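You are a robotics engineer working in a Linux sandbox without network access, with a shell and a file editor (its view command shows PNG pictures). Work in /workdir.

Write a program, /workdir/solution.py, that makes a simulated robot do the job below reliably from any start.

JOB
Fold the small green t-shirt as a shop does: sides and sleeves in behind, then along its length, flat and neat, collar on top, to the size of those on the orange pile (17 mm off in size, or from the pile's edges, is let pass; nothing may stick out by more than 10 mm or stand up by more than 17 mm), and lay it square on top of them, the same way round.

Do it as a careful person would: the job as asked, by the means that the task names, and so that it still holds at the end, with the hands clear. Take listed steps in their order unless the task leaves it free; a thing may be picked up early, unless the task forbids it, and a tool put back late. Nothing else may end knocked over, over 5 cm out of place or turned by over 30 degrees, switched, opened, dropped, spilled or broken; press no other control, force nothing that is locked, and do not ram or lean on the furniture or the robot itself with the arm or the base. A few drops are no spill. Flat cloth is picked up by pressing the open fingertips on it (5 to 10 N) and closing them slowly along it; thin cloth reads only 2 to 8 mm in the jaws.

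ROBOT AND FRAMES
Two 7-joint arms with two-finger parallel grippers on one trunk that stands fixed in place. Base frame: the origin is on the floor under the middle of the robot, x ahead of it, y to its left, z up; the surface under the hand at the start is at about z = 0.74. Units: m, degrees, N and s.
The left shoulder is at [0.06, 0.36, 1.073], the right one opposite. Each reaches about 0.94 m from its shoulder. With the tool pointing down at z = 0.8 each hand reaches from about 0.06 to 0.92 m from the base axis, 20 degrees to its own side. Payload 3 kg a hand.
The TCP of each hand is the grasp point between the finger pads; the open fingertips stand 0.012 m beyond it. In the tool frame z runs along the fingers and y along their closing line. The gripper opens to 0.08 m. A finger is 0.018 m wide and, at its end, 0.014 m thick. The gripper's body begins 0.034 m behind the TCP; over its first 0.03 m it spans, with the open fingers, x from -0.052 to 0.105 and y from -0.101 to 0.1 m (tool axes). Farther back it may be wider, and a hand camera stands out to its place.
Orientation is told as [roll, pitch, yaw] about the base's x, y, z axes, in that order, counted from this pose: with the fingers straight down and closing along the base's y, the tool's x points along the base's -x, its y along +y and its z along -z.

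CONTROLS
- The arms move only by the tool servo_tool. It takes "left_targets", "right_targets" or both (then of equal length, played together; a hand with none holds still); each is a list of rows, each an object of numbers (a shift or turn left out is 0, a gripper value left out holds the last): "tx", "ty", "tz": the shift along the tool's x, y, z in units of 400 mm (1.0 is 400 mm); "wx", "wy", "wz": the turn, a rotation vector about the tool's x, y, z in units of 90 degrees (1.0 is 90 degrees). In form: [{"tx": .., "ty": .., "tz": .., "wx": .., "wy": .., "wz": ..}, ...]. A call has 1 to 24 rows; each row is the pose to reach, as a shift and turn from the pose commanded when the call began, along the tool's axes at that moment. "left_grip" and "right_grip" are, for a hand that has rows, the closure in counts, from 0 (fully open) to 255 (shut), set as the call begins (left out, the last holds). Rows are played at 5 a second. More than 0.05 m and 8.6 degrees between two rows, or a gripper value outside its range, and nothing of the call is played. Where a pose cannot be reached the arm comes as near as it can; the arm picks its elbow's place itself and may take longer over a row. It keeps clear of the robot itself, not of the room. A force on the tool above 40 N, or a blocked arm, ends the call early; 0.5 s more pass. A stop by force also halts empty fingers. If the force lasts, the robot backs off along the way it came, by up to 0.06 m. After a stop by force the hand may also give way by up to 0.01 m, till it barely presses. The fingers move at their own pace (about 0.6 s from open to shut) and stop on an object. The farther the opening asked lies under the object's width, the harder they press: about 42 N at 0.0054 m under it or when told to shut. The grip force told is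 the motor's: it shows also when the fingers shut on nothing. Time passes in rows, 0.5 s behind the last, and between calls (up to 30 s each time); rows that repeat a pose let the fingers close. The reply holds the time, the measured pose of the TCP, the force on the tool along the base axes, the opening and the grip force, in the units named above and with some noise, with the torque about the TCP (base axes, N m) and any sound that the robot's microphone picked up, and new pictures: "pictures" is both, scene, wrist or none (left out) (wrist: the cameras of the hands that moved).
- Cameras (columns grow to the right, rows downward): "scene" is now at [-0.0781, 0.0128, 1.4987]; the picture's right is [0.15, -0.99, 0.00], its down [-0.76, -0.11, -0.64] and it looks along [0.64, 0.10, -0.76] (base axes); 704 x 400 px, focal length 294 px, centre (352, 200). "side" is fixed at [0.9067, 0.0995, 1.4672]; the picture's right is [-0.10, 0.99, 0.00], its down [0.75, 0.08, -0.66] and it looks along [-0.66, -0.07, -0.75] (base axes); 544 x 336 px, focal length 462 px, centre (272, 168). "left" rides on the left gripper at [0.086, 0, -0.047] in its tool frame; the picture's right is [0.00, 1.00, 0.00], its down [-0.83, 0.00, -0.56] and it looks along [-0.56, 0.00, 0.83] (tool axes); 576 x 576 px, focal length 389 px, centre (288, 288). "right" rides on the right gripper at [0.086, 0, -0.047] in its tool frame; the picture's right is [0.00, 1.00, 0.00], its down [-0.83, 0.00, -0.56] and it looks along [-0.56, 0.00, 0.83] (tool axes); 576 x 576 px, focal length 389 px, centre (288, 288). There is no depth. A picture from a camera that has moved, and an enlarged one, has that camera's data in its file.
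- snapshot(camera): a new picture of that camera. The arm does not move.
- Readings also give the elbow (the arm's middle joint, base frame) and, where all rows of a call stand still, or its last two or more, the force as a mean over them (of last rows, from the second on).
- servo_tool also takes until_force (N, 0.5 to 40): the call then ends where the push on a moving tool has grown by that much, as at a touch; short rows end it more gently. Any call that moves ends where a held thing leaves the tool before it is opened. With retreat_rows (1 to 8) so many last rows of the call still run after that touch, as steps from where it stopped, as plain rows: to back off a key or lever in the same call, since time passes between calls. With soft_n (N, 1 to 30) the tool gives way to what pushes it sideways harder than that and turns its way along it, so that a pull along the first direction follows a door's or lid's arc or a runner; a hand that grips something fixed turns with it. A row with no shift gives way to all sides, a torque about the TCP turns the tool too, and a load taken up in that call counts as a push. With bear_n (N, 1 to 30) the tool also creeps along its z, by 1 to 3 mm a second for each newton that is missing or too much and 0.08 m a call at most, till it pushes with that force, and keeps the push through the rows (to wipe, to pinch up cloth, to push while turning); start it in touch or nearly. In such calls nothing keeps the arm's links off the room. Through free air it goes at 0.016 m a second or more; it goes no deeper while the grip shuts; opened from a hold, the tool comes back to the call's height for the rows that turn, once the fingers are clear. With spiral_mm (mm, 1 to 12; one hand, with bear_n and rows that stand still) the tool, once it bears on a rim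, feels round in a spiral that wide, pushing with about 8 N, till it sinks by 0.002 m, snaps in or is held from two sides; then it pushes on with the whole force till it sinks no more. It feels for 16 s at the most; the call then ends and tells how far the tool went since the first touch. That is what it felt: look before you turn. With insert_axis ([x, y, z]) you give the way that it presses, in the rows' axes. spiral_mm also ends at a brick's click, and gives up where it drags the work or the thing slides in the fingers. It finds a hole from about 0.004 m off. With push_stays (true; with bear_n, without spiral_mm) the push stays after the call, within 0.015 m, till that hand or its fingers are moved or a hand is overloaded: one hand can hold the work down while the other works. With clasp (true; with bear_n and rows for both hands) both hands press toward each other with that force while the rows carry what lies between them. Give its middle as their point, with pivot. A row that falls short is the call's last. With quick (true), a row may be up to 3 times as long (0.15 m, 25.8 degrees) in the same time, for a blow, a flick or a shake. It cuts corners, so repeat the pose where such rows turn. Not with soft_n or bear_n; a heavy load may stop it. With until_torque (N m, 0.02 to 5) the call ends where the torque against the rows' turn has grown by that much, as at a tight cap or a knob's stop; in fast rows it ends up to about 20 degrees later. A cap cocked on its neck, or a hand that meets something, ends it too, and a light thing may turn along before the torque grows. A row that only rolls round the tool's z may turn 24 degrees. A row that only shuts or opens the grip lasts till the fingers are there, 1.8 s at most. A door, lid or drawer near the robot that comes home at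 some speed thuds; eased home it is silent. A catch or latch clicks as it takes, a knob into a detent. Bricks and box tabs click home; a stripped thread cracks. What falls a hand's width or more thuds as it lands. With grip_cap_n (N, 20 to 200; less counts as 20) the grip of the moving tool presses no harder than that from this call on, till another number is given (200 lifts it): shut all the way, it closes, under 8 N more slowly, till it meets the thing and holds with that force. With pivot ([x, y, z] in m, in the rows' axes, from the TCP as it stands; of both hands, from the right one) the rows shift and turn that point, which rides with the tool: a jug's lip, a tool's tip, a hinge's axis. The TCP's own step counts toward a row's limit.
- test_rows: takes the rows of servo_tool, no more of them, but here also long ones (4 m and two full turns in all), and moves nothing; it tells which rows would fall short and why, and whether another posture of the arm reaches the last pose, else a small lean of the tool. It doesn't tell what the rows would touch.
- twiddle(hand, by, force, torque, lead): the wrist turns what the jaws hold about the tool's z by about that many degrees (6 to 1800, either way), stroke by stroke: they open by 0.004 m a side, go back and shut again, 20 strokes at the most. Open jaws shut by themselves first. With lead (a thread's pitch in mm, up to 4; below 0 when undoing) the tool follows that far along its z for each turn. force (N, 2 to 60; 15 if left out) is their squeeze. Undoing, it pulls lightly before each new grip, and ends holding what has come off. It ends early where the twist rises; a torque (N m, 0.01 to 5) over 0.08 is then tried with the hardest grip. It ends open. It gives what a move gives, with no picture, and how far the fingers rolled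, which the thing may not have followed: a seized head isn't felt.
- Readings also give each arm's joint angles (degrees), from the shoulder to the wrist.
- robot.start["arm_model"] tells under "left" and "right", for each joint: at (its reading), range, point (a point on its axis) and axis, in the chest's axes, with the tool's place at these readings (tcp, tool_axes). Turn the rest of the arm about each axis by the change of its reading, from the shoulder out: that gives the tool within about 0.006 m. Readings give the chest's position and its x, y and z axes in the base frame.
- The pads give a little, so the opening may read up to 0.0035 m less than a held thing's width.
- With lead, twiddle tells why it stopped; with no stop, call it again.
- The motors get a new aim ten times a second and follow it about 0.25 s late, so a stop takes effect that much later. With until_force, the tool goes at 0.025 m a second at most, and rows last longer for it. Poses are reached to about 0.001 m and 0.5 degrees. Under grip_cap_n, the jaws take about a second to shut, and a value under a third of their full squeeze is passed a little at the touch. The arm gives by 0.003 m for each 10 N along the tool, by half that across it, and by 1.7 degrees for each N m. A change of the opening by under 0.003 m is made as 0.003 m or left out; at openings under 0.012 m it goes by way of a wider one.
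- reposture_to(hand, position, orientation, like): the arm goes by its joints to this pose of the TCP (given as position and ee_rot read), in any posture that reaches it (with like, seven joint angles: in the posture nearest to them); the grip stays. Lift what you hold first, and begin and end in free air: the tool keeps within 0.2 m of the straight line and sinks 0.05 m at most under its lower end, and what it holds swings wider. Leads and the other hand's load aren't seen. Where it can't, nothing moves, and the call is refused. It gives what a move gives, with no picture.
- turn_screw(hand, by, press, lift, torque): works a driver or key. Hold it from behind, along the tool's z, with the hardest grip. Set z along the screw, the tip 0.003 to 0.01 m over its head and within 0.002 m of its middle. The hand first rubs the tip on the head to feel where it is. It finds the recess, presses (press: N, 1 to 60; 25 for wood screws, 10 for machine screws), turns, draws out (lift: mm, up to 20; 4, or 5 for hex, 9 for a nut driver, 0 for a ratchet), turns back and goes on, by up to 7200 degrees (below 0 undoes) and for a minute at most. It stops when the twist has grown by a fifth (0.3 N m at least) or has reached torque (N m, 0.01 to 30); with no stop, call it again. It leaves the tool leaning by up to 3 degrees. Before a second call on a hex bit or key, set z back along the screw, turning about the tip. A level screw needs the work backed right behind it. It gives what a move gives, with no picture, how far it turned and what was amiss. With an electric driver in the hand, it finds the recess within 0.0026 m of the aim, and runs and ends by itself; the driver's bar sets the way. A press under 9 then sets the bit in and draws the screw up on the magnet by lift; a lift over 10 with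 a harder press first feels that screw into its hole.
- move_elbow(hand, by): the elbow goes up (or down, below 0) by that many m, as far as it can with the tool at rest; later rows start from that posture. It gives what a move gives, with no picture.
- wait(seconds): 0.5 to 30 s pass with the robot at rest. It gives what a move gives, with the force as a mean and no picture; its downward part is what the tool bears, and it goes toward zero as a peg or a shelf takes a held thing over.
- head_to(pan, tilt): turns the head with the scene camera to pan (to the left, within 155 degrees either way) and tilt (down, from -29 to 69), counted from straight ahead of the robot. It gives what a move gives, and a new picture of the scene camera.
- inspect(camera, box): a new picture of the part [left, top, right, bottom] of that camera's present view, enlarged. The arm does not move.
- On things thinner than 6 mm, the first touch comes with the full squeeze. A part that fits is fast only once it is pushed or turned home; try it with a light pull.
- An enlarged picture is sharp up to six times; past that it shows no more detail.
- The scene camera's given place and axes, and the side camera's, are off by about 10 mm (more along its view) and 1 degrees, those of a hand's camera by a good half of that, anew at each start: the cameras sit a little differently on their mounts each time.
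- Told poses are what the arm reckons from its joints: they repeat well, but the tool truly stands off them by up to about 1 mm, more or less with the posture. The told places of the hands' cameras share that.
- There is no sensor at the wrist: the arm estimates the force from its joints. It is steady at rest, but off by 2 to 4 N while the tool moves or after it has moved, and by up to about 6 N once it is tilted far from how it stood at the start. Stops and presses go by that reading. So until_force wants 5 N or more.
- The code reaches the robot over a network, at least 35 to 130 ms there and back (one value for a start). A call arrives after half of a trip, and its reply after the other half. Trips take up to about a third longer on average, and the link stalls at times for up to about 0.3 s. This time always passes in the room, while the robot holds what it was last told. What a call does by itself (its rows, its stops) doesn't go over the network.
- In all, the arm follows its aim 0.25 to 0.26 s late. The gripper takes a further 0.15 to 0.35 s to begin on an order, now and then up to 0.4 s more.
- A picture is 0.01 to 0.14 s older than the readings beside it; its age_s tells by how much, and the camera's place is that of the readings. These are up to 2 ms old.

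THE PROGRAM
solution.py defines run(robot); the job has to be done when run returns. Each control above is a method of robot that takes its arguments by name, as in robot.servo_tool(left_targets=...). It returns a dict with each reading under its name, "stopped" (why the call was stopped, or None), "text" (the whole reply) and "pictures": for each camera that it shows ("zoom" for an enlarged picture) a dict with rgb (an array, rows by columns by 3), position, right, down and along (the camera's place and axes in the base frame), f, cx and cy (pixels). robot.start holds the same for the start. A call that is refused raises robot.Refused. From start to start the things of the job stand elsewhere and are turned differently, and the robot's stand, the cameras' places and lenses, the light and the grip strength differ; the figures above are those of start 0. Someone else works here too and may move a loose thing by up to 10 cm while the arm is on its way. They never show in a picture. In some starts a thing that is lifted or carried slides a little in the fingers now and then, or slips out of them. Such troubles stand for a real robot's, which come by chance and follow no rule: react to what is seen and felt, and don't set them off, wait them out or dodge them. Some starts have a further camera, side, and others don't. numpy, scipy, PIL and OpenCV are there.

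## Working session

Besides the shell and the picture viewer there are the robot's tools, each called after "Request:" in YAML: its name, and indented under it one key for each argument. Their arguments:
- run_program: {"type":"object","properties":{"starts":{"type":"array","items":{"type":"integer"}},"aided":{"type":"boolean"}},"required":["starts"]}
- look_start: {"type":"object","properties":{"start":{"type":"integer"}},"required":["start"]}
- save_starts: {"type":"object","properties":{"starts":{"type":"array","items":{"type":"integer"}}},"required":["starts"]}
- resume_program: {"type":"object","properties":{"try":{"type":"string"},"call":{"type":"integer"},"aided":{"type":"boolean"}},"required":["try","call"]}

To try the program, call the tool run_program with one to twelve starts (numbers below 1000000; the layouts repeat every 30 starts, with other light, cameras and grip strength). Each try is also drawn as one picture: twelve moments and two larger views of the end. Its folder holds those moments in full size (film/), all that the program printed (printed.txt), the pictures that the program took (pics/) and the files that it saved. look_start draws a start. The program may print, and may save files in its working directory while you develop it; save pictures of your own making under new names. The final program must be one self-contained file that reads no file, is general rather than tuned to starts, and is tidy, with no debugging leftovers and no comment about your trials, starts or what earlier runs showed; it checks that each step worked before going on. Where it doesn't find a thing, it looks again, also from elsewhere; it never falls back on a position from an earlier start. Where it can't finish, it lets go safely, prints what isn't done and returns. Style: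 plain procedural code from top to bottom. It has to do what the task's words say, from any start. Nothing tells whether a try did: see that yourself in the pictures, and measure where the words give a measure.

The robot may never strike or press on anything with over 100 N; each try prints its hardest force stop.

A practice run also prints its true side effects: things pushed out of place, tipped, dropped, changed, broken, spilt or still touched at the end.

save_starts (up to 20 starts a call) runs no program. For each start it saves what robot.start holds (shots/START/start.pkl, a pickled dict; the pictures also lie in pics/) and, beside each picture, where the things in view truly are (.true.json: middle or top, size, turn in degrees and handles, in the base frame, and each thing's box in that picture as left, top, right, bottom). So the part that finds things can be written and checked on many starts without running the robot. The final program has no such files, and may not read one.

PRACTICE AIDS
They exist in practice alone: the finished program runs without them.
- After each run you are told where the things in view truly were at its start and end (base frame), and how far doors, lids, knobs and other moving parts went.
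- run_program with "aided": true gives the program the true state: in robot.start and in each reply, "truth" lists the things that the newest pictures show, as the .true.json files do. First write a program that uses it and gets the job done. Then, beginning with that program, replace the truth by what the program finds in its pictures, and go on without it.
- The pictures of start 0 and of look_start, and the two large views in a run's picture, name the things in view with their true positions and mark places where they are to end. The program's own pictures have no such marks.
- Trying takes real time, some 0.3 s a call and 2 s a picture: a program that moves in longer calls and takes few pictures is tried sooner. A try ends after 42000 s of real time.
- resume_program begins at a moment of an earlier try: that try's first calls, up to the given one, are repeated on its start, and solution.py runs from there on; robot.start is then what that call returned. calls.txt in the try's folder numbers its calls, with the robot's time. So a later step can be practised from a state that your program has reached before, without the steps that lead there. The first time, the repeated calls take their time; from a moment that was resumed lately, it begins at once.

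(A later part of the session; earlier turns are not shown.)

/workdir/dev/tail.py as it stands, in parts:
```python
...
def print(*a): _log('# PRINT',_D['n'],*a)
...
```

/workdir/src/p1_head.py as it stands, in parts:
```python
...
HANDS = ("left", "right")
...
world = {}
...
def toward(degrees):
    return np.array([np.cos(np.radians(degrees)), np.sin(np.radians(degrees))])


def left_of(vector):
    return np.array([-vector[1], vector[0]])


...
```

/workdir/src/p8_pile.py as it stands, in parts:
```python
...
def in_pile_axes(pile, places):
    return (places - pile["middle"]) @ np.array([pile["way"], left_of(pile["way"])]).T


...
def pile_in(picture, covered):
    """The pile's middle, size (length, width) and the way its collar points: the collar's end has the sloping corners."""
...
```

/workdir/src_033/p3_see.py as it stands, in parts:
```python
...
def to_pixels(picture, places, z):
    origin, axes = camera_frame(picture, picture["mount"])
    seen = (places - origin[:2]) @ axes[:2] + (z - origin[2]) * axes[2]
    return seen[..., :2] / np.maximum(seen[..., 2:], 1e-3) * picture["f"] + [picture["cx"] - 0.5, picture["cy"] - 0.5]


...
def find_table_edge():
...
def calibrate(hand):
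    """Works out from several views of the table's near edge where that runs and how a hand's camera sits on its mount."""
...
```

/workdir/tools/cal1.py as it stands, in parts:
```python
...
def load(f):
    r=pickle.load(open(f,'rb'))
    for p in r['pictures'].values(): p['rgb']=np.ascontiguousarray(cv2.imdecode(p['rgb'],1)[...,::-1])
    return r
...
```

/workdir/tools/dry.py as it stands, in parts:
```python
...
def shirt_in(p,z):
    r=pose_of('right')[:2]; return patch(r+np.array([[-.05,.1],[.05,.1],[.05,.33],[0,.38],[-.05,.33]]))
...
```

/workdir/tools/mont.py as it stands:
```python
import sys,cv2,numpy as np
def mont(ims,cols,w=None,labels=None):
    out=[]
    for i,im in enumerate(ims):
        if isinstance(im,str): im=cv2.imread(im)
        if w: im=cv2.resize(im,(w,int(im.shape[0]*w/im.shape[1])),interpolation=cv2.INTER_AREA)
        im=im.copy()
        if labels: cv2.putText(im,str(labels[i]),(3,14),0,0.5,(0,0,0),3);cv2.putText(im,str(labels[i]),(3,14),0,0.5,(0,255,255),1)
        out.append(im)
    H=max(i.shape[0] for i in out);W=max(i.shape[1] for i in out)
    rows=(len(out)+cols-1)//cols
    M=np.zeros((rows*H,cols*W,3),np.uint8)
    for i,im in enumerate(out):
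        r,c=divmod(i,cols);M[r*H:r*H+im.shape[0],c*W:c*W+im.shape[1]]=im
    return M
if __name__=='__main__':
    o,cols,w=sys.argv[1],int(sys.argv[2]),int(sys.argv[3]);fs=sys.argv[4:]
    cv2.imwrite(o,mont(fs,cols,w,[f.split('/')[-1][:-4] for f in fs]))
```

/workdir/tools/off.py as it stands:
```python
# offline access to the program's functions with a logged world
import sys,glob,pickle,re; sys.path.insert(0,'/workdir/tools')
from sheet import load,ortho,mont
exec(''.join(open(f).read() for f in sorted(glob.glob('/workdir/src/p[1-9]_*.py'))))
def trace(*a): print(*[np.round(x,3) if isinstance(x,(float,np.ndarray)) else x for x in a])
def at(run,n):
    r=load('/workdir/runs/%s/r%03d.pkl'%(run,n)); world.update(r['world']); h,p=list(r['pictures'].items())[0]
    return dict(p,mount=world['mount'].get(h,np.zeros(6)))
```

Request:
run_program:
  starts: [1020,1021,1022,1023,1024,1025,1026,1027,1028,1029,1030,1031]
  aided: false

```text
start 1020: the program ran to its end; ended at 368 s after 198 calls; force stops 0; side effects: none; picture: runs/035_start1020/film.png
truly, at the start (base frame, m): small green t-shirt middle [0.542, 0.079, 0.766], its own corners (two of the hem, then the upper outer ends) [[0.559, 0.072, 0.741], [0.529, 0.131, 0.741], [0.51, 0.169, 0.745], [0.603, 0.002, 0.741]], the middle of its top edge [0.549, 0.194, 0.741], 24% lying open; folded orange t-shirt middle [0.535, -0.307, 0.771], turned -101.0 degrees; folded orange t-shirt middle [0.545, -0.309, 0.75], turned -103.0 degrees
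truly, at the end (base frame, m): small green t-shirt middle [0.526, -0.302, 0.794], its own corners (two of the hem, then the upper outer ends) [[0.609, -0.295, 0.783], [0.594, -0.36, 0.786], [0.579, -0.272, 0.802], [0.544, -0.334, 0.798]], the middle of its top edge [0.647, -0.327, 0.783], 28% lying open; folded orange t-shirt middle [0.535, -0.307, 0.771], turned -101.0 degrees; folded orange t-shirt middle [0.545, -0.309, 0.75], turned -103.0 degrees
Within the limit: the shirt is off the pile's size or edges by 7 mm.
Within the limit: the shirt sticks out by 1 mm.
Within the limit: the shirt stands up by 11 mm.

start 1021: the program ran to its end; ended at 879 s after 439 calls; force stops 0; side effects: none; picture: runs/035_start1021/film.png
truly, at the start (base frame, m): small green t-shirt middle [0.579, -0.043, 0.766], its own corners (two of the hem, then the upper outer ends) [[0.595, -0.053, 0.741], [0.573, 0.01, 0.741], [0.558, 0.049, 0.745], [0.63, -0.128, 0.741]], the middle of its top edge [0.6, 0.07, 0.741], 24% lying open; folded orange t-shirt middle [0.634, -0.336, 0.771], turned -93.0 degrees; folded orange t-shirt middle [0.644, -0.336, 0.75], turned -96.0 degrees
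truly, at the end (base frame, m): small green t-shirt middle [0.624, -0.334, 0.795], its own corners (two of the hem, then the upper outer ends) [[0.699, -0.319, 0.791], [0.694, -0.38, 0.783], [0.661, -0.337, 0.795], [0.657, -0.275, 0.791]], the middle of its top edge [0.734, -0.363, 0.783], 28% lying open; folded orange t-shirt middle [0.631, -0.337, 0.771], turned -97.0 degrees; folded orange t-shirt middle [0.642, -0.339, 0.75], turned -98.0 degrees
This attempt is given up: the shirt is off the pile's size or edges by 15 mm.
Within the limit: the shirt is off the pile's size or edges by 9 mm.
Within the limit: the shirt sticks out by 1 mm.
Within the limit: the shirt stands up by 6 mm.

start 1022: the program ran to its end; ended at 408 s after 218 calls; force stops 0; side effects: none; picture: runs/035_start1022/film.png
truly, at the start (base frame, m): small green t-shirt middle [0.533, -0.029, 0.766], its own corners (two of the hem, then the upper outer ends) [[0.549, -0.041, 0.741], [0.532, 0.024, 0.741], [0.521, 0.065, 0.745], [0.576, -0.118, 0.741]], the middle of its top edge [0.565, 0.081, 0.741], 24% lying open; folded orange t-shirt middle [0.602, -0.403, 0.771], turned -122.0 degrees; folded orange t-shirt middle [0.61, -0.4, 0.75], turned -125.0 degrees
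truly, at the end (base frame, m): small green t-shirt middle [0.581, -0.399, 0.794], its own corners (two of the hem, then the upper outer ends) [[0.655, -0.421, 0.787], [0.616, -0.472, 0.79], [0.623, -0.381, 0.797], [0.586, -0.436, 0.799]], the middle of its top edge [0.661, -0.488, 0.783], 29% lying open; folded orange t-shirt middle [0.595, -0.403, 0.771], turned -126.0 degrees; folded orange t-shirt middle [0.603, -0.403, 0.75], turned -128.0 degrees
Within the limit: the shirt is off the pile's size or edges by 11 mm.
Within the limit: the shirt sticks out by 0 mm.
Within the limit: the shirt stands up by 7 mm.

start 1023: the program ran to its end; ended at 1585 s after 783 calls; force stops 0; side effects: none; picture: runs/035_start1023/film.png
truly, at the start (base frame, m): small green t-shirt middle [0.55, -0.066, 0.766], its own corners (two of the hem, then the upper outer ends) [[0.569, -0.068, 0.741], [0.522, -0.021, 0.741], [0.491, 0.009, 0.745], [0.633, -0.12, 0.741]], the middle of its top edge [0.521, 0.045, 0.741], 24% lying open; folded orange t-shirt middle [0.487, -0.377, 0.771], turned -113.0 degrees; folded orange t-shirt middle [0.496, -0.372, 0.75], turned -115.0 degrees
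truly, at the end (base frame, m): small green t-shirt middle [0.461, -0.384, 0.796], its own corners (two of the hem, then the upper outer ends) [[0.549, -0.365, 0.785], [0.511, -0.431, 0.792], [0.498, -0.394, 0.8], [0.512, -0.351, 0.801]], the middle of its top edge [0.554, -0.456, 0.783], 27% lying open; folded orange t-shirt middle [0.471, -0.386, 0.771], turned -115.0 degrees; folded orange t-shirt middle [0.481, -0.381, 0.75], turned -116.0 degrees
This attempt is given up: the shirt sticks out by 12 mm.
This attempt is given up: the shirt sticks out by 19 mm.
Within the limit: the shirt is off the pile's size or edges by 13 mm.
Within the limit: the shirt sticks out by 8 mm.
Within the limit: the shirt stands up by 8 mm.

start 1024: the program ran to its end; ended at 358 s after 197 calls; force stops 0; side effects: none; picture: runs/035_start1024/film.png
truly, at the start (base frame, m): small green t-shirt middle [0.553, -0.028, 0.766], its own corners (two of the hem, then the upper outer ends) [[0.571, -0.034, 0.741], [0.536, 0.023, 0.741], [0.514, 0.058, 0.745], [0.621, -0.1, 0.741]], the middle of its top edge [0.551, 0.087, 0.741], 24% lying open; folded orange t-shirt middle [0.646, -0.263, 0.771], turned -72.0 degrees; folded orange t-shirt middle [0.655, -0.252, 0.75], turned -75.0 degrees
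truly, at the end (base frame, m): small green t-shirt middle [0.636, -0.261, 0.795], its own corners (two of the hem, then the upper outer ends) [[0.711, -0.195, 0.785], [0.729, -0.265, 0.783], [0.671, -0.222, 0.8], [0.682, -0.287, 0.793]], the middle of its top edge [0.748, -0.233, 0.783], 28% lying open
Within the limit: the shirt is off the pile's size or edges by 12 mm.
Within the limit: the shirt sticks out by 1 mm.
Within the limit: the shirt stands up by 6 mm.

start 1025: the program ran to its end; ended at 1408 s after 708 calls; force stops 2, the hardest at 55 N; side effects: none; picture: runs/035_start1025/film.png
truly, at the start (base frame, m): small green t-shirt middle [0.644, 0.124, 0.766], its own corners (two of the hem, then the upper outer ends) [[0.662, 0.12, 0.741], [0.619, 0.171, 0.741], [0.592, 0.203, 0.745], [0.721, 0.062, 0.741]], the middle of its top edge [0.624, 0.237, 0.741], 24% lying open; folded orange t-shirt middle [0.596, -0.356, 0.771], turned -114.0 degrees; folded orange t-shirt middle [0.605, -0.351, 0.75], turned -116.0 degrees
truly, at the end (base frame, m): small green t-shirt middle [0.57, -0.355, 0.795], its own corners (two of the hem, then the upper outer ends) [[0.667, -0.366, 0.789], [0.627, -0.419, 0.786], [0.602, -0.389, 0.8], [0.616, -0.339, 0.805]], the middle of its top edge [0.666, -0.41, 0.783], 27% lying open; folded orange t-shirt middle [0.579, -0.362, 0.771], turned -113.0 degrees; folded orange t-shirt middle [0.59, -0.358, 0.75], turned -114.0 degrees
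Trying again: a move was stopped: stopped in row 1 (left hand): the force on the tool passed its limit at 46 N (the readings are from after the stop); the commanded pose is now the measured one.
Trying again: a move was stopped: stopped in row 1 (left hand): the force on the tool passed its limit at 55 N (the readings are from after the stop); the commanded pose is now the measured one.
This attempt is given up: the shirt is off the pile's size or edges by 16 mm.
This attempt is given up: the shirt is off the pile's size or edges by 17 mm.
Within the limit: the shirt is off the pile's size or edges by 7 mm.
Within the limit: the shirt sticks out by 0 mm.
Within the limit: the shirt stands up by 7 mm.

start 1026: the program ran to its end; ended at 413 s after 222 calls; force stops 0; side effects: none; picture: runs/035_start1026/film.png
truly, at the start (base frame, m): small green t-shirt middle [0.697, -0.148, 0.766], its own corners (two of the hem, then the upper outer ends) [[0.713, -0.158, 0.741], [0.691, -0.095, 0.741], [0.676, -0.055, 0.745], [0.748, -0.233, 0.741]], the middle of its top edge [0.718, -0.035, 0.741], 24% lying open; folded orange t-shirt middle [0.702, -0.458, 0.771], turned -100.0 degrees; folded orange t-shirt middle [0.712, -0.461, 0.75], turned -103.0 degrees
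truly, at the end (base frame, m): small green t-shirt middle [0.687, -0.454, 0.795], its own corners (two of the hem, then the upper outer ends) [[0.785, -0.441, 0.783], [0.764, -0.506, 0.789], [0.738, -0.421, 0.802], [0.693, -0.51, 0.795]], the middle of its top edge [0.792, -0.502, 0.783], 26% lying open; folded orange t-shirt middle [0.691, -0.457, 0.771], turned -110.0 degrees; folded orange t-shirt middle [0.701, -0.454, 0.75], turned -112.0 degrees
Within the limit: the shirt is off the pile's size or edges by 11 mm.
Within the limit: the shirt sticks out by 0 mm.
Within the limit: the shirt stands up by 6 mm.

start 1027: the program ran to its end; ended at 377 s after 203 calls; force stops 0; side effects: none; picture: runs/035_start1027/film.png
truly, at the start (base frame, m): small green t-shirt middle [0.638, -0.091, 0.766], its own corners (two of the hem, then the upper outer ends) [[0.655, -0.1, 0.741], [0.626, -0.039, 0.741], [0.608, -0.001, 0.745], [0.697, -0.171, 0.741]], the middle of its top edge [0.648, 0.023, 0.741], 24% lying open; folded orange t-shirt middle [0.599, -0.429, 0.771], turned -77.0 degrees; folded orange t-shirt middle [0.609, -0.417, 0.75], turned -80.0 degrees
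truly, at the end (base frame, m): small green t-shirt middle [0.588, -0.43, 0.794], its own corners (two of the hem, then the upper outer ends) [[0.662, -0.403, 0.791], [0.689, -0.459, 0.784], [0.614, -0.376, 0.795], [0.629, -0.462, 0.797]], the middle of its top edge [0.707, -0.419, 0.783], 28% lying open; folded orange t-shirt middle [0.596, -0.428, 0.771], turned -79.0 degrees; folded orange t-shirt middle [0.607, -0.416, 0.75], turned -81.0 degrees
Within the limit: the shirt is off the pile's size or edges by 7 mm.
Within the limit: the shirt sticks out by 0 mm.
Within the limit: the shirt stands up by 6 mm.

start 1028: the program ran to its end; ended at 953 s after 484 calls; force stops 0; side effects: none; picture: runs/035_start1028/film.png
truly, at the start (base frame, m): small green t-shirt middle [0.706, -0.066, 0.766], its own corners (two of the hem, then the upper outer ends) [[0.724, -0.072, 0.741], [0.687, -0.016, 0.741], [0.664, 0.019, 0.745], [0.776, -0.137, 0.741]], the middle of its top edge [0.7, 0.048, 0.741], 24% lying open; folded orange t-shirt middle [0.707, -0.413, 0.771], turned -107.0 degrees; folded orange t-shirt middle [0.717, -0.411, 0.75], turned -109.0 degrees
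truly, at the end (base frame, m): small green t-shirt middle [0.697, -0.406, 0.795], its own corners (two of the hem, then the upper outer ends) [[0.761, -0.435, 0.787], [0.744, -0.463, 0.789], [0.762, -0.368, 0.797], [0.702, -0.453, 0.795]], the middle of its top edge [0.812, -0.458, 0.783], 28% lying open; folded orange t-shirt middle [0.712, -0.418, 0.771], turned -115.0 degrees
This attempt is given up: the shirt is off the pile's size or edges by 14 mm.
Within the limit: the shirt is off the pile's size or edges by 10 mm.
Within the limit: the shirt sticks out by 0 mm.
Within the limit: the shirt stands up by 5 mm.

start 1029: the program ran to its end; ended at 375 s after 200 calls; force stops 0; side effects: none; picture: runs/035_start1029/film.png
truly, at the start (base frame, m): small green t-shirt middle [0.701, -0.05, 0.766], its own corners (two of the hem, then the upper outer ends) [[0.72, -0.05, 0.741], [0.669, -0.007, 0.741], [0.637, 0.02, 0.745], [0.787, -0.098, 0.741]], the middle of its top edge [0.663, 0.059, 0.741], 24% lying open; folded orange t-shirt middle [0.652, -0.337, 0.771], turned -105.0 degrees; folded orange t-shirt middle [0.662, -0.337, 0.75], turned -108.0 degrees
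truly, at the end (base frame, m): small green t-shirt middle [0.642, -0.339, 0.796], its own corners (two of the hem, then the upper outer ends) [[0.738, -0.339, 0.786], [0.7, -0.387, 0.79], [0.699, -0.302, 0.799], [0.65, -0.369, 0.796]], the middle of its top edge [0.755, -0.362, 0.783], 26% lying open; folded orange t-shirt middle [0.657, -0.346, 0.771], turned -109.0 degrees; folded orange t-shirt middle [0.667, -0.344, 0.75], turned -111.0 degrees
Within the limit: the shirt is off the pile's size or edges by 4 mm.
Within the limit: the shirt sticks out by 1 mm.
Within the limit: the shirt stands up by 5 mm.

start 1030: the program ran to its end; ended at 387 s after 208 calls; force stops 0; side effects: none; picture: runs/035_start1030/film.png
truly, at the start (base frame, m): small green t-shirt middle [0.714, -0.056, 0.766], its own corners (two of the hem, then the upper outer ends) [[0.733, -0.06, 0.741], [0.692, -0.007, 0.741], [0.665, 0.026, 0.745], [0.789, -0.12, 0.741]], the middle of its top edge [0.699, 0.058, 0.741], 24% lying open; folded orange t-shirt middle [0.615, -0.415, 0.771], turned -101.0 degrees; folded orange t-shirt middle [0.625, -0.416, 0.75], turned -104.0 degrees
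truly, at the end (base frame, m): small green t-shirt middle [0.597, -0.413, 0.795], its own corners (two of the hem, then the upper outer ends) [[0.666, -0.415, 0.79], [0.653, -0.484, 0.787], [0.644, -0.375, 0.804], [0.618, -0.462, 0.796]], the middle of its top edge [0.71, -0.449, 0.783], 28% lying open; folded orange t-shirt middle [0.607, -0.418, 0.771], turned -105.0 degrees; folded orange t-shirt middle [0.617, -0.418, 0.75], turned -106.0 degrees
Within the limit: the shirt is off the pile's size or edges by 7 mm.
Within the limit: the shirt sticks out by 0 mm.
Within the limit: the shirt stands up by 9 mm.

start 1031: the program ran to its end; ended at 1393 s after 697 calls; force stops 0; side effects: none; picture: runs/035_start1031/film.png
truly, at the start (base frame, m): small green t-shirt middle [0.633, 0.043, 0.766], its own corners (two of the hem, then the upper outer ends) [[0.65, 0.036, 0.741], [0.618, 0.094, 0.741], [0.597, 0.131, 0.745], [0.697, -0.033, 0.741]], the middle of its top edge [0.636, 0.158, 0.741], 24% lying open; folded orange t-shirt middle [0.622, -0.248, 0.771], turned -94.0 degrees; folded orange t-shirt middle [0.632, -0.248, 0.75], turned -96.0 degrees
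truly, at the end (base frame, m): small green t-shirt middle [0.606, -0.249, 0.795], its own corners (two of the hem, then the upper outer ends) [[0.714, -0.23, 0.786], [0.667, -0.297, 0.787], [0.655, -0.205, 0.8], [0.603, -0.209, 0.795]], the middle of its top edge [0.725, -0.252, 0.783], 25% lying open; folded orange t-shirt middle [0.622, -0.252, 0.771], turned -94.0 degrees
This attempt is given up: the shirt is off the pile's size or edges by 17 mm.
This attempt is given up: the shirt sticks out by 12 mm.
Spreading the shirt: the cloth lies out of reach.
Spreading the shirt: the fingers caught too little cloth.
Spreading the shirt: the cloth lies out of reach.
Spreading the shirt: a sleeve lies out of reach.
Within the limit: the shirt is off the pile's size or edges by 10 mm.
Within the limit: the shirt sticks out by 0 mm.
Within the limit: the shirt stands up by 7 mm.
```

```bash
cd /workdir; cp solution.py solution_035.py; cp -r src src_035; ls runs/035_start1020/pics | tr '\n' ' '; ls runs/035_start1020/film; cat runs/035_start1020/pics/$(ls runs/035_start1020/pics | grep json | tail -1); cat tools/sheet.py; cat tools/alllaid.py
```

```text
000_left.json 000_left.png 000_right.json 000_right.png 000_scene.json 000_scene.png 000_side.json 000_side.png 002_left.json 002_left.png 004_left.json 004_left.png 007_left.json 007_left.png 009_left.json 009_left.png 011_left.json 011_left.png 014_left.json 014_left.png 016_left.json 016_left.png 018_left.json 018_left.png 021_right.json 021_right.png 023_right.json 023_right.png 025_right.json 025_right.png 028_right.json 028_right.png 030_right.json 030_right.png 032_right.json 032_right.png 035_right.json 035_right.png 037_right.json 037_right.png 039_left.json 039_left.png 050_left.json 050_left.png 071_left.json 071_left.png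 073_left.json 073_left.png 076_left.json 076_left.png 090_left.json 090_left.png 092_left.json 092_left.png 095_left.json 095_left.png 111_left.json 111_left.png 120_left.json 120_left.png 122_left.json 122_left.png 142_left.json 142_left.png 164_left.json 164_left.png 178_left.json 178_left.png 187_left.json 187_left.png 191_right.json 191_right.png 193_left.json 193_left.png 207_right.json 207_right.png 221_right.json 221_right.png 223_right.json 223_right.png 225_right.json 225_right.png 227_right.json 227_right.png 229_right.json 229_right.png 00_0s.png
01_19s.png
02_50s.png
03_69s.png
04_88s.png
05_115s.png
06_138s.png
07_176s.png
08_209s.png
09_250s.png
10_316s.png
11_368s.png
{"position": [0.5097, -0.3036, 1.177], "right": [-0.0015, -1.0, -0.0019], "down": [-0.9974, 0.0014, 0.0716], "along": [-0.0716, 0.002, -0.9974], "f": 389.2, "cx": 288.0, "cy": 288.0, "age_s": 0.109}# sheet.py out run cols width [cams] [from] [to]: top views (ortho) for snapshots, scene crops otherwise
import sys,glob,pickle,cv2,numpy as np,re
sys.path.insert(0,'/workdir/tools')
from mont import mont
def load(f):
    r=pickle.load(open(f,'rb'))
    for p in r['pictures'].values(): p['rgb']=np.ascontiguousarray(cv2.imdecode(p['rgb'],1)[...,::-1])
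    return r
def ortho(p,mid=(0.6,0.12),half=0.36,n=480,z=0.744):
    g=np.linspace(half,-half,n); X=np.stack([*np.meshgrid(mid[0]+g,mid[1]+g,indexing='ij'),np.full((n,n),z)],-1)
    q=(X-np.array(p['position']))@np.array([p['right'],p['down'],p['along']]).T
    uv=(q[...,:2]/np.maximum(q[...,2:],1e-3)*p['f']+[p['cx']-.5,p['cy']-.5]).astype(np.float32)
    return cv2.remap(p['rgb'],uv[...,0],uv[...,1],cv2.INTER_LINEAR)
if __name__=='__main__':
    out,pat,cols,w,kinds=sys.argv[1],sys.argv[2],int(sys.argv[3]),int(sys.argv[4]),sys.argv[5]
    sl=eval('slice(%s)'%sys.argv[6]) if len(sys.argv)>6 else slice(None)
    ims=[];lab=[]
    for d in sorted(sum([glob.glob('/workdir/runs/'+q) for q in pat.split(',')],[]),key=lambda s:int(re.findall(r'start(\d+)',s)[0])):
        row=[]
        for f in sorted(glob.glob(d+'/r[0-9]*.pkl')):
            r=load(f)
            for c,p in r['pictures'].items():
                snap='left_position' not in r
                if c in('left','right') and snap and 't' in kinds: im=ortho(p)
                elif c=='scene' and 's' in kinds: im=cv2.resize(p['rgb'][:,152:552],(480,480))
                elif c in('left','right') and not snap and 'w' in kinds: im=p['rgb']
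                elif c in('left','right') and snap and 'r' in kinds: im=p['rgb']
                elif c=='zoom' and 'z' in kinds: im=p['rgb']
                else: continue
                row.append((im[...,::-1],d.split('start')[1]+':'+f[-7:-4]+c[0]))
        row=row[sl]
        while len(row)%cols and len(row)>1: row.append((np.zeros((8,8,3),np.uint8),''))
        ims+=[a for a,b in row];lab+=[b for a,b in row]
    cv2.imwrite(out,mont(ims,cols,w,lab))
# alllaid.py out pat width cols [first|all|last]: face-down packet and laid views for every laying
import sys;sys.path.insert(0,'/workdir/tools')
from sheet import *
out,pat,w,cols=sys.argv[1],sys.argv[2],int(sys.argv[3]),int(sys.argv[4]); kinds=(sys.argv[5] if len(sys.argv)>5 else 'down,laid').split(',')
sl=eval('slice(%s)'%sys.argv[6]) if len(sys.argv)>6 else slice(None)
items=[]
def view(d,n,mid,z,half=0.15):
    r=load(d+'/r%03d.pkl'%n); p=list(r['pictures'].values())[0]
    t=[t for t in r.get('truth') or [] if 'green' in t['name']]
    if mid is None: mid=t[0]['centre'][:2] if t else (0.62,0.08)
    im=ortho(p,mid,half,600,z=z)[...,::-1]; im=np.clip(im*(215/max(np.percentile(im,85),50)),0,255).astype(np.uint8)
    return im,d.split('start')[1]+':%d'%n+(' z%d'%round(t[0]['top_z']*1000-(782 if z>0.78 else 740)) if t else '')
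for d in sorted(sum([glob.glob('/workdir/runs/'+q) for q in pat.split(',')],[]),key=lambda s:int(re.findall(r'start(\d+)',s)[0])):
    cur={}; lay=False
    for l in open(d+'/log.txt'):
        w_=l.split()
        if 'lay_on_pile' in l and 'let_go' in l and not lay: lay=True; cur=dict(cur); items.append(cur)
        if len(w_)>3 and w_[0]=='#' and w_[2]=='strip': cur={'strip':(d,int(w_[1]),None,0.748,0.24)}; lay=False
        if len(w_)>3 and w_[0]=='#' and w_[2]=='packet':
            if lay: cur.setdefault('laid0',(d,int(w_[1]),eval(w_[3]),0.795)); cur['laid']=(d,int(w_[1]),eval(w_[3]),0.795)
            else: cur.setdefault('first',(d,int(w_[1]),eval(w_[3]),0.752)); cur['down']=(d,int(w_[1]),eval(w_[3]),0.752)
items=items[sl]; al=[]; blank=(np.zeros((8,8,3),np.uint8),'')
for i in range(0,len(items),cols):
    for k in kinds: al+=([view(*it[k]) if k in it else blank for it in items[i:i+cols]]+[blank]*cols)[:cols]
cv2.imwrite(out,mont([a for a,b in al],cols,w,[b for a,b in al])); print(len(items))
```

View /workdir/runs/035_start1031/film.png

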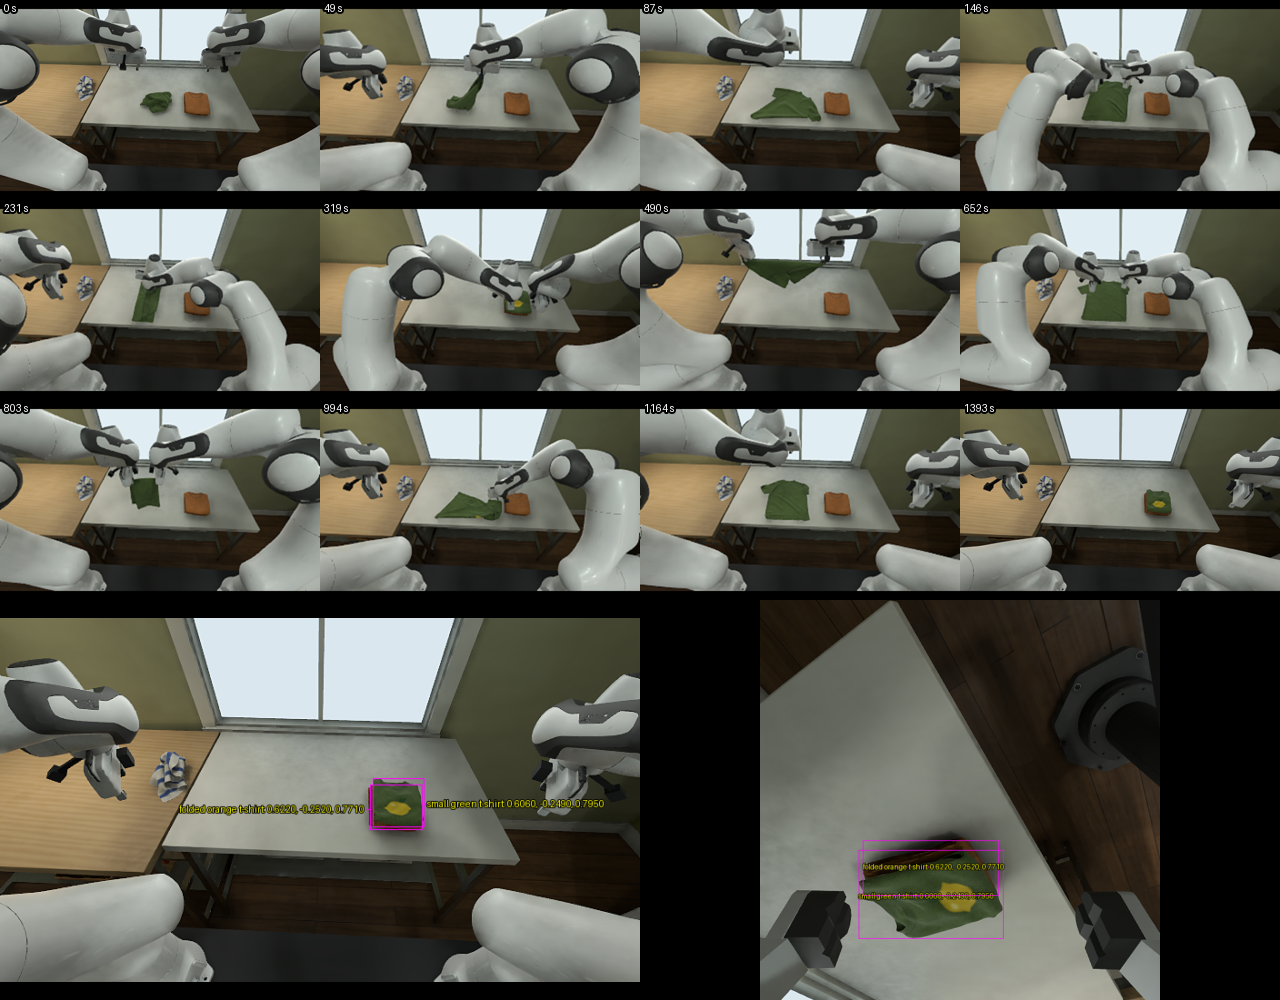

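```bash
cd /workdir && cat > tools/ends.txt <<'E'
035_start1020 0.535 -0.307 -101
035_start1021 0.631 -0.337 -97
035_start1022 0.595 -0.403 -126
035_start1023 0.471 -0.386 -115
035_start1024 0.646 -0.263 -72
035_start1025 0.579 -0.362 -113
035_start1026 0.691 -0.457 -110
035_start1027 0.596 -0.428 -79
035_start1028 0.712 -0.418 -115
035_start1029 0.657 -0.346 -109
035_start1030 0.607 -0.418 -105
035_start1031 0.622 -0.252 -94
E
cat > tools/verify.py <<'E'
# verify.py out prefix [cols width]: last view of each final-build try against the true place of the top orange shirt
import json,os
exec(open('/workdir/tools/off.py').read())
def trace(*a): pass
def pic(f):
    p={k:(np.array(v) if isinstance(v,list) else v) for k,v in json.load(open(f[:-4]+'.json')).items()}; p['rgb']=np.ascontiguousarray(cv2.imread(f)[...,::-1]); p['hand']=f.split('_')[-1][:-4]; p['n']=int(os.path.basename(f).split('_')[0]); return p
def files(run): return sorted([f for f in glob.glob('/workdir/runs/%s/pics/*.png'%run) if '/000_' not in f],key=lambda f:int(os.path.basename(f).split('_')[0]))
def survey(run):
    global view_edge
    fs=files(run); world.update(pile=None,mount={h:np.zeros(6) for h in HANDS})
    view_edge=lambda hand,*a: dict(pic(fs.pop(0)),mount=world['mount'][hand])
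    find_table_edge()
    for h in HANDS: calibrate(h)
    return fs
def mounted(f): p=pic(f); return dict(p,mount=world['mount'][p['hand']])
def topview(p,mid,way,z,half=0.15,n=600):
    g=np.linspace(half,-half,n); P=mid+g[:,None,None]*way+g[None,:,None]*left_of(way)
    im=cv2.remap(p['rgb'],to_pixels(p,P,z).astype(np.float32),None,cv2.INTER_CUBIC)[...,::-1]
    return np.ascontiguousarray(np.clip(im*(225/max(np.percentile(im,85),50)),0,255).astype(np.uint8))
if __name__=='__main__':
    ims=[];lab=[]
    for l in open('/workdir/tools/ends.txt'):
        run,x,y,a=l.split()
        if not re.match(sys.argv[2],run): continue
        fs=survey(run); seen=pile_in(mounted(fs[0]),False)
        true=dict(middle=np.array([float(x),float(y)]),way=toward(float(a)+90),size=np.array([0.229,0.189]))
        p=mounted(fs[-1]); s=shirt_in(p,0.794); q=in_pile_axes(true,s['points'])
        e=(np.array([-q.min(0),q.max(0)])-true['size']/2)*1e3
        ang=cv2.minAreaRect((q*1e3).astype(np.float32))[2]; ang=(ang+45)%90-45
        print(run,'size',(np.ptp(q,axis=0)*1e3).round(),'fold/collar',e[:,0].round(),'right/left',e[:,1].round(),'turn %.0f'%ang,'pile seen',(seen['size']*1e3).round() if seen else None)
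        im=topview(p,true['middle'],true['way'],0.794); h=(true['size']/2/0.3*600).astype(int)
        cv2.rectangle(im,(300-h[1],300-h[0]),(300+h[1],300+h[0]),(255,0,255),1); ims.append(im); lab.append(run[9:])
    cv2.imwrite(sys.argv[1],mont(ims,int(sys.argv[3]),int(sys.argv[4]),lab))
E
python tools/verify.py view/v35.png 035 4 400
```

```text
035_start1020 size [233. 190.] fold/collar [-1.  5.] right/left [-3.  4.] turn 1 pile seen [226. 185.]
035_start1021 size [227. 191.] fold/collar [-4.  2.] right/left [ 5. -3.] turn -1 pile seen [226. 187.]
035_start1022 size [231. 195.] fold/collar [ 2. -0.] right/left [10. -4.] turn -4 pile seen [222. 187.]
035_start1023 size [226. 193.] fold/collar [-4.  0.] right/left [ 9. -5.] turn -4 pile seen [226. 187.]
035_start1024 size [225. 198.] fold/collar [-3. -1.] right/left [1. 8.] turn 1 pile seen [224. 186.]
035_start1025 size [226. 192.] fold/collar [-1. -2.] right/left [-0.  3.] turn -3 pile seen [226. 187.]
035_start1026 size [221. 182.] fold/collar [-10.   3.] right/left [-5. -2.] turn -1 pile seen [225. 190.]
035_start1027 size [230. 191.] fold/collar [-3.  4.] right/left [1. 1.] turn -1 pile seen [227. 188.]
035_start1028 size [237. 182.] fold/collar [6. 2.] right/left [-10.   3.] turn 2 pile seen [226. 188.]
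035_start1029 size [228. 186.] fold/collar [ 1. -2.] right/left [-6.  3.] turn 4 pile seen [225. 187.]
035_start1030 size [232. 189.] fold/collar [-0.  3.] right/left [-4.  4.] turn -1 pile seen [226. 189.]
035_start1031 size [227. 179.] fold/collar [ 2. -4.] right/left [-3. -7.] turn 1 pile seen [226. 188.]
```

View /workdir/view/v35.png

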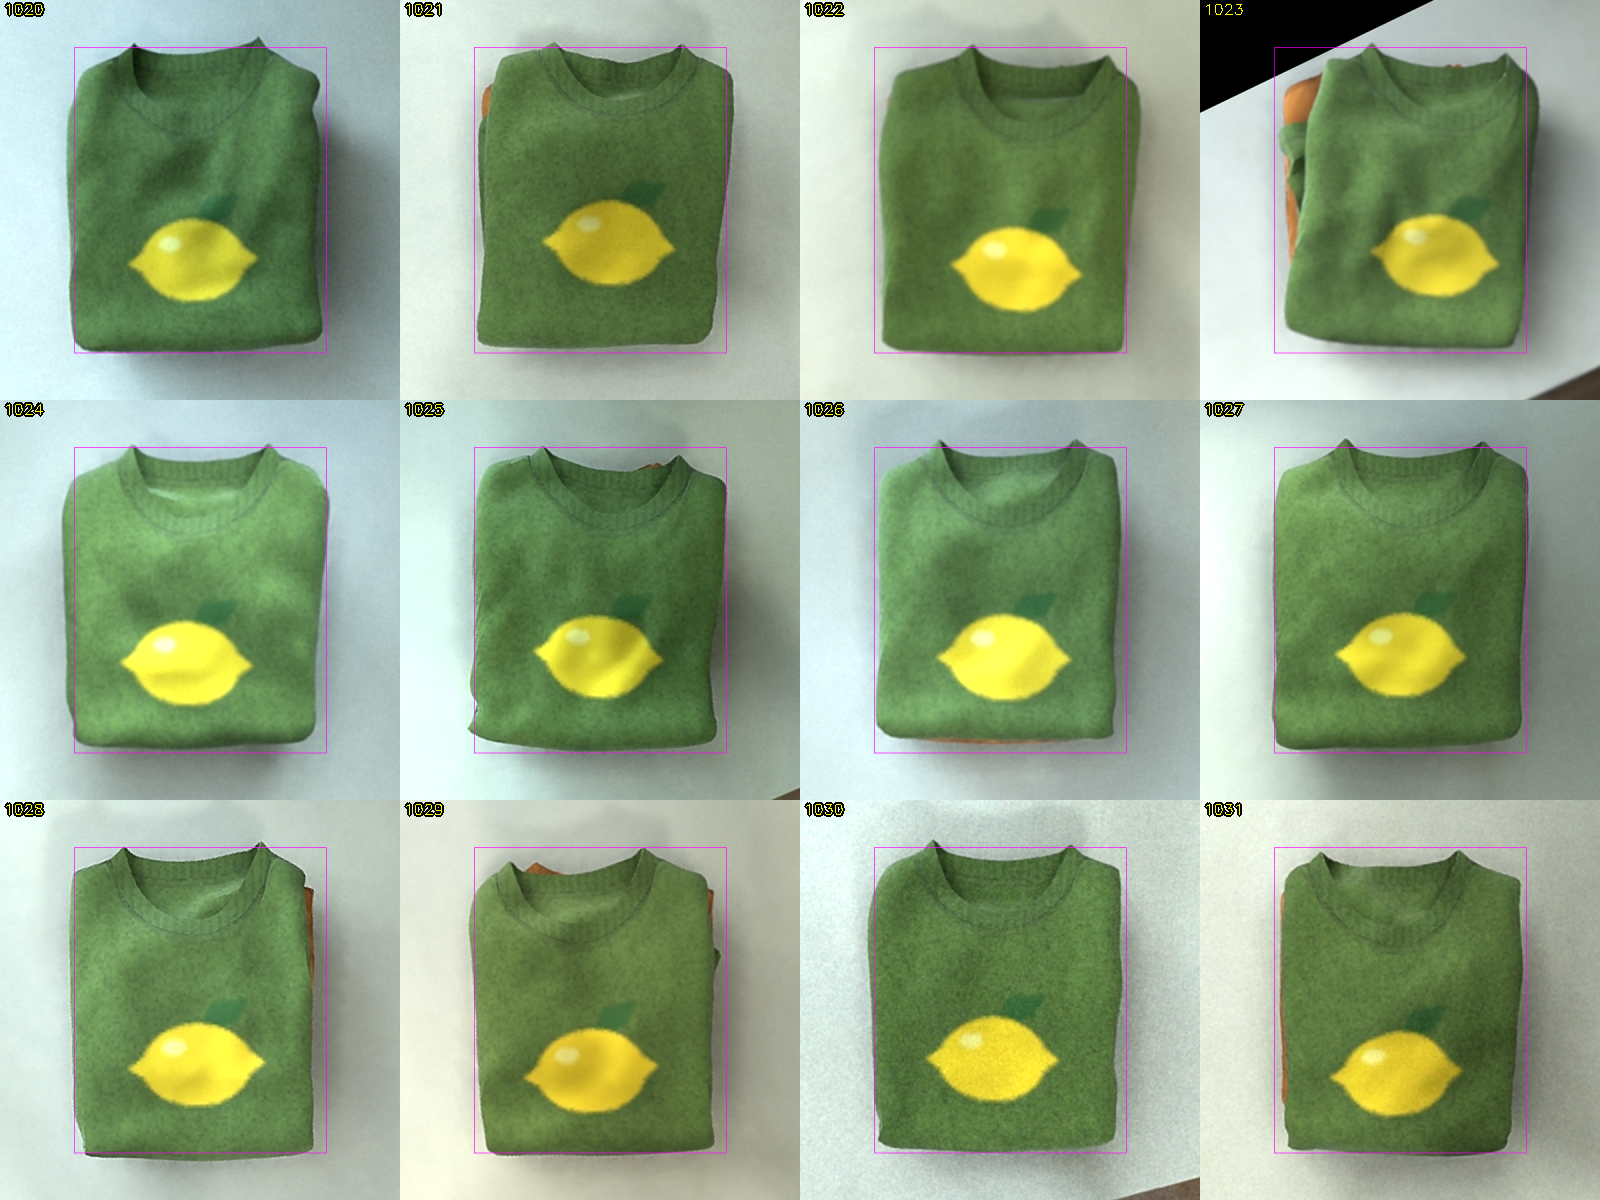

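```bash
cd /workdir && cat > tools/stages.py <<'E'
# stages.py out runs cols width: for each laying in final-build tries: flat, one side, strip, packet, laid
__name__='x'; exec(open('/workdir/tools/verify.py').read())
def layings(run):
    fs=survey(run); world['pile']=pile_in(mounted(fs[0]),False); seq=[]
    for f in fs[1:]:
        p=mounted(f); s=shirt_in(p,0.748)
        seq.append((p,s))
    out=[]; k=0
    laid=[bool(s and s['front_up'] and s['whole'] and p['hand']=='right' and s['middle'][1]<-0.05 and p['position'][2]<1.2 and s['area']>0.035) for p,s in seq]
    for k in range(1,len(seq)):
        if laid[k] and not any(laid[max(0,k-6):k]):
            j=k
            while j+1<len(seq) and laid[j+1]: j+=1
            back=[(p,s) for p,s in seq[:k] if s and s['whole'] and not s['front_up'] and np.linalg.norm(p['position'][:2]-s['middle'])<0.13]
            long=[i for i,(p,s) in enumerate(back) if np.ptp(s['points'],axis=0).max()>0.36]
            i=long[-1]; st=[back[i]]
            for m in long[::-1]:
                if back[m][1]['area']>st[0][1]['area']*1.15 and len(st)<3: st.insert(0,back[m])
            out.append(dict(run=run,stages=st+[back[i+1],back[-1]],laid0=seq[k][0],laid=seq[j][0],world=dict(world)))
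    return out
if 'NOMAIN' not in globals():
    from multiprocessing.pool import ThreadPool
    ims=[];lab=[]
    for d in sorted(sum([glob.glob('/workdir/runs/'+q) for q in sys.argv[2].split(',')],[])):
        run=d.split('/')[-1]; c='/workdir/view/cache_%s.pkl'%run
        if not os.path.exists(c): pickle.dump(layings(run),open(c,'wb'))
        for L in pickle.load(open(c,'rb')):
            world.update(L['world'])
            for k,(p,s) in enumerate(L['stages']):
                ims.append(topview(p,s['middle'],np.array([1.,0]),0.748,0.27 if k<3 else 0.15)); lab.append('%s:%d'%(run[9:],p['n']))
            p=L['laid']; s=shirt_in(p,0.794); ims.append(topview(p,s['middle'],np.array([1.,0]),0.794)); lab.append('%d'%p['n'])
    cv2.imwrite(sys.argv[1],mont(ims,6,int(sys.argv[3]),lab))
E
nproc; for s in 1020 1021 1022 1023 1024 1025 1026 1027 1028 1029 1030 1031; do echo $s; done | xargs -P 6 -I{} python tools/stages.py /tmp/s{}.png 035_start{} 200; python tools/stages.py view/s35a.png 035_start1023,035_start1031 290
```

```text
2
```

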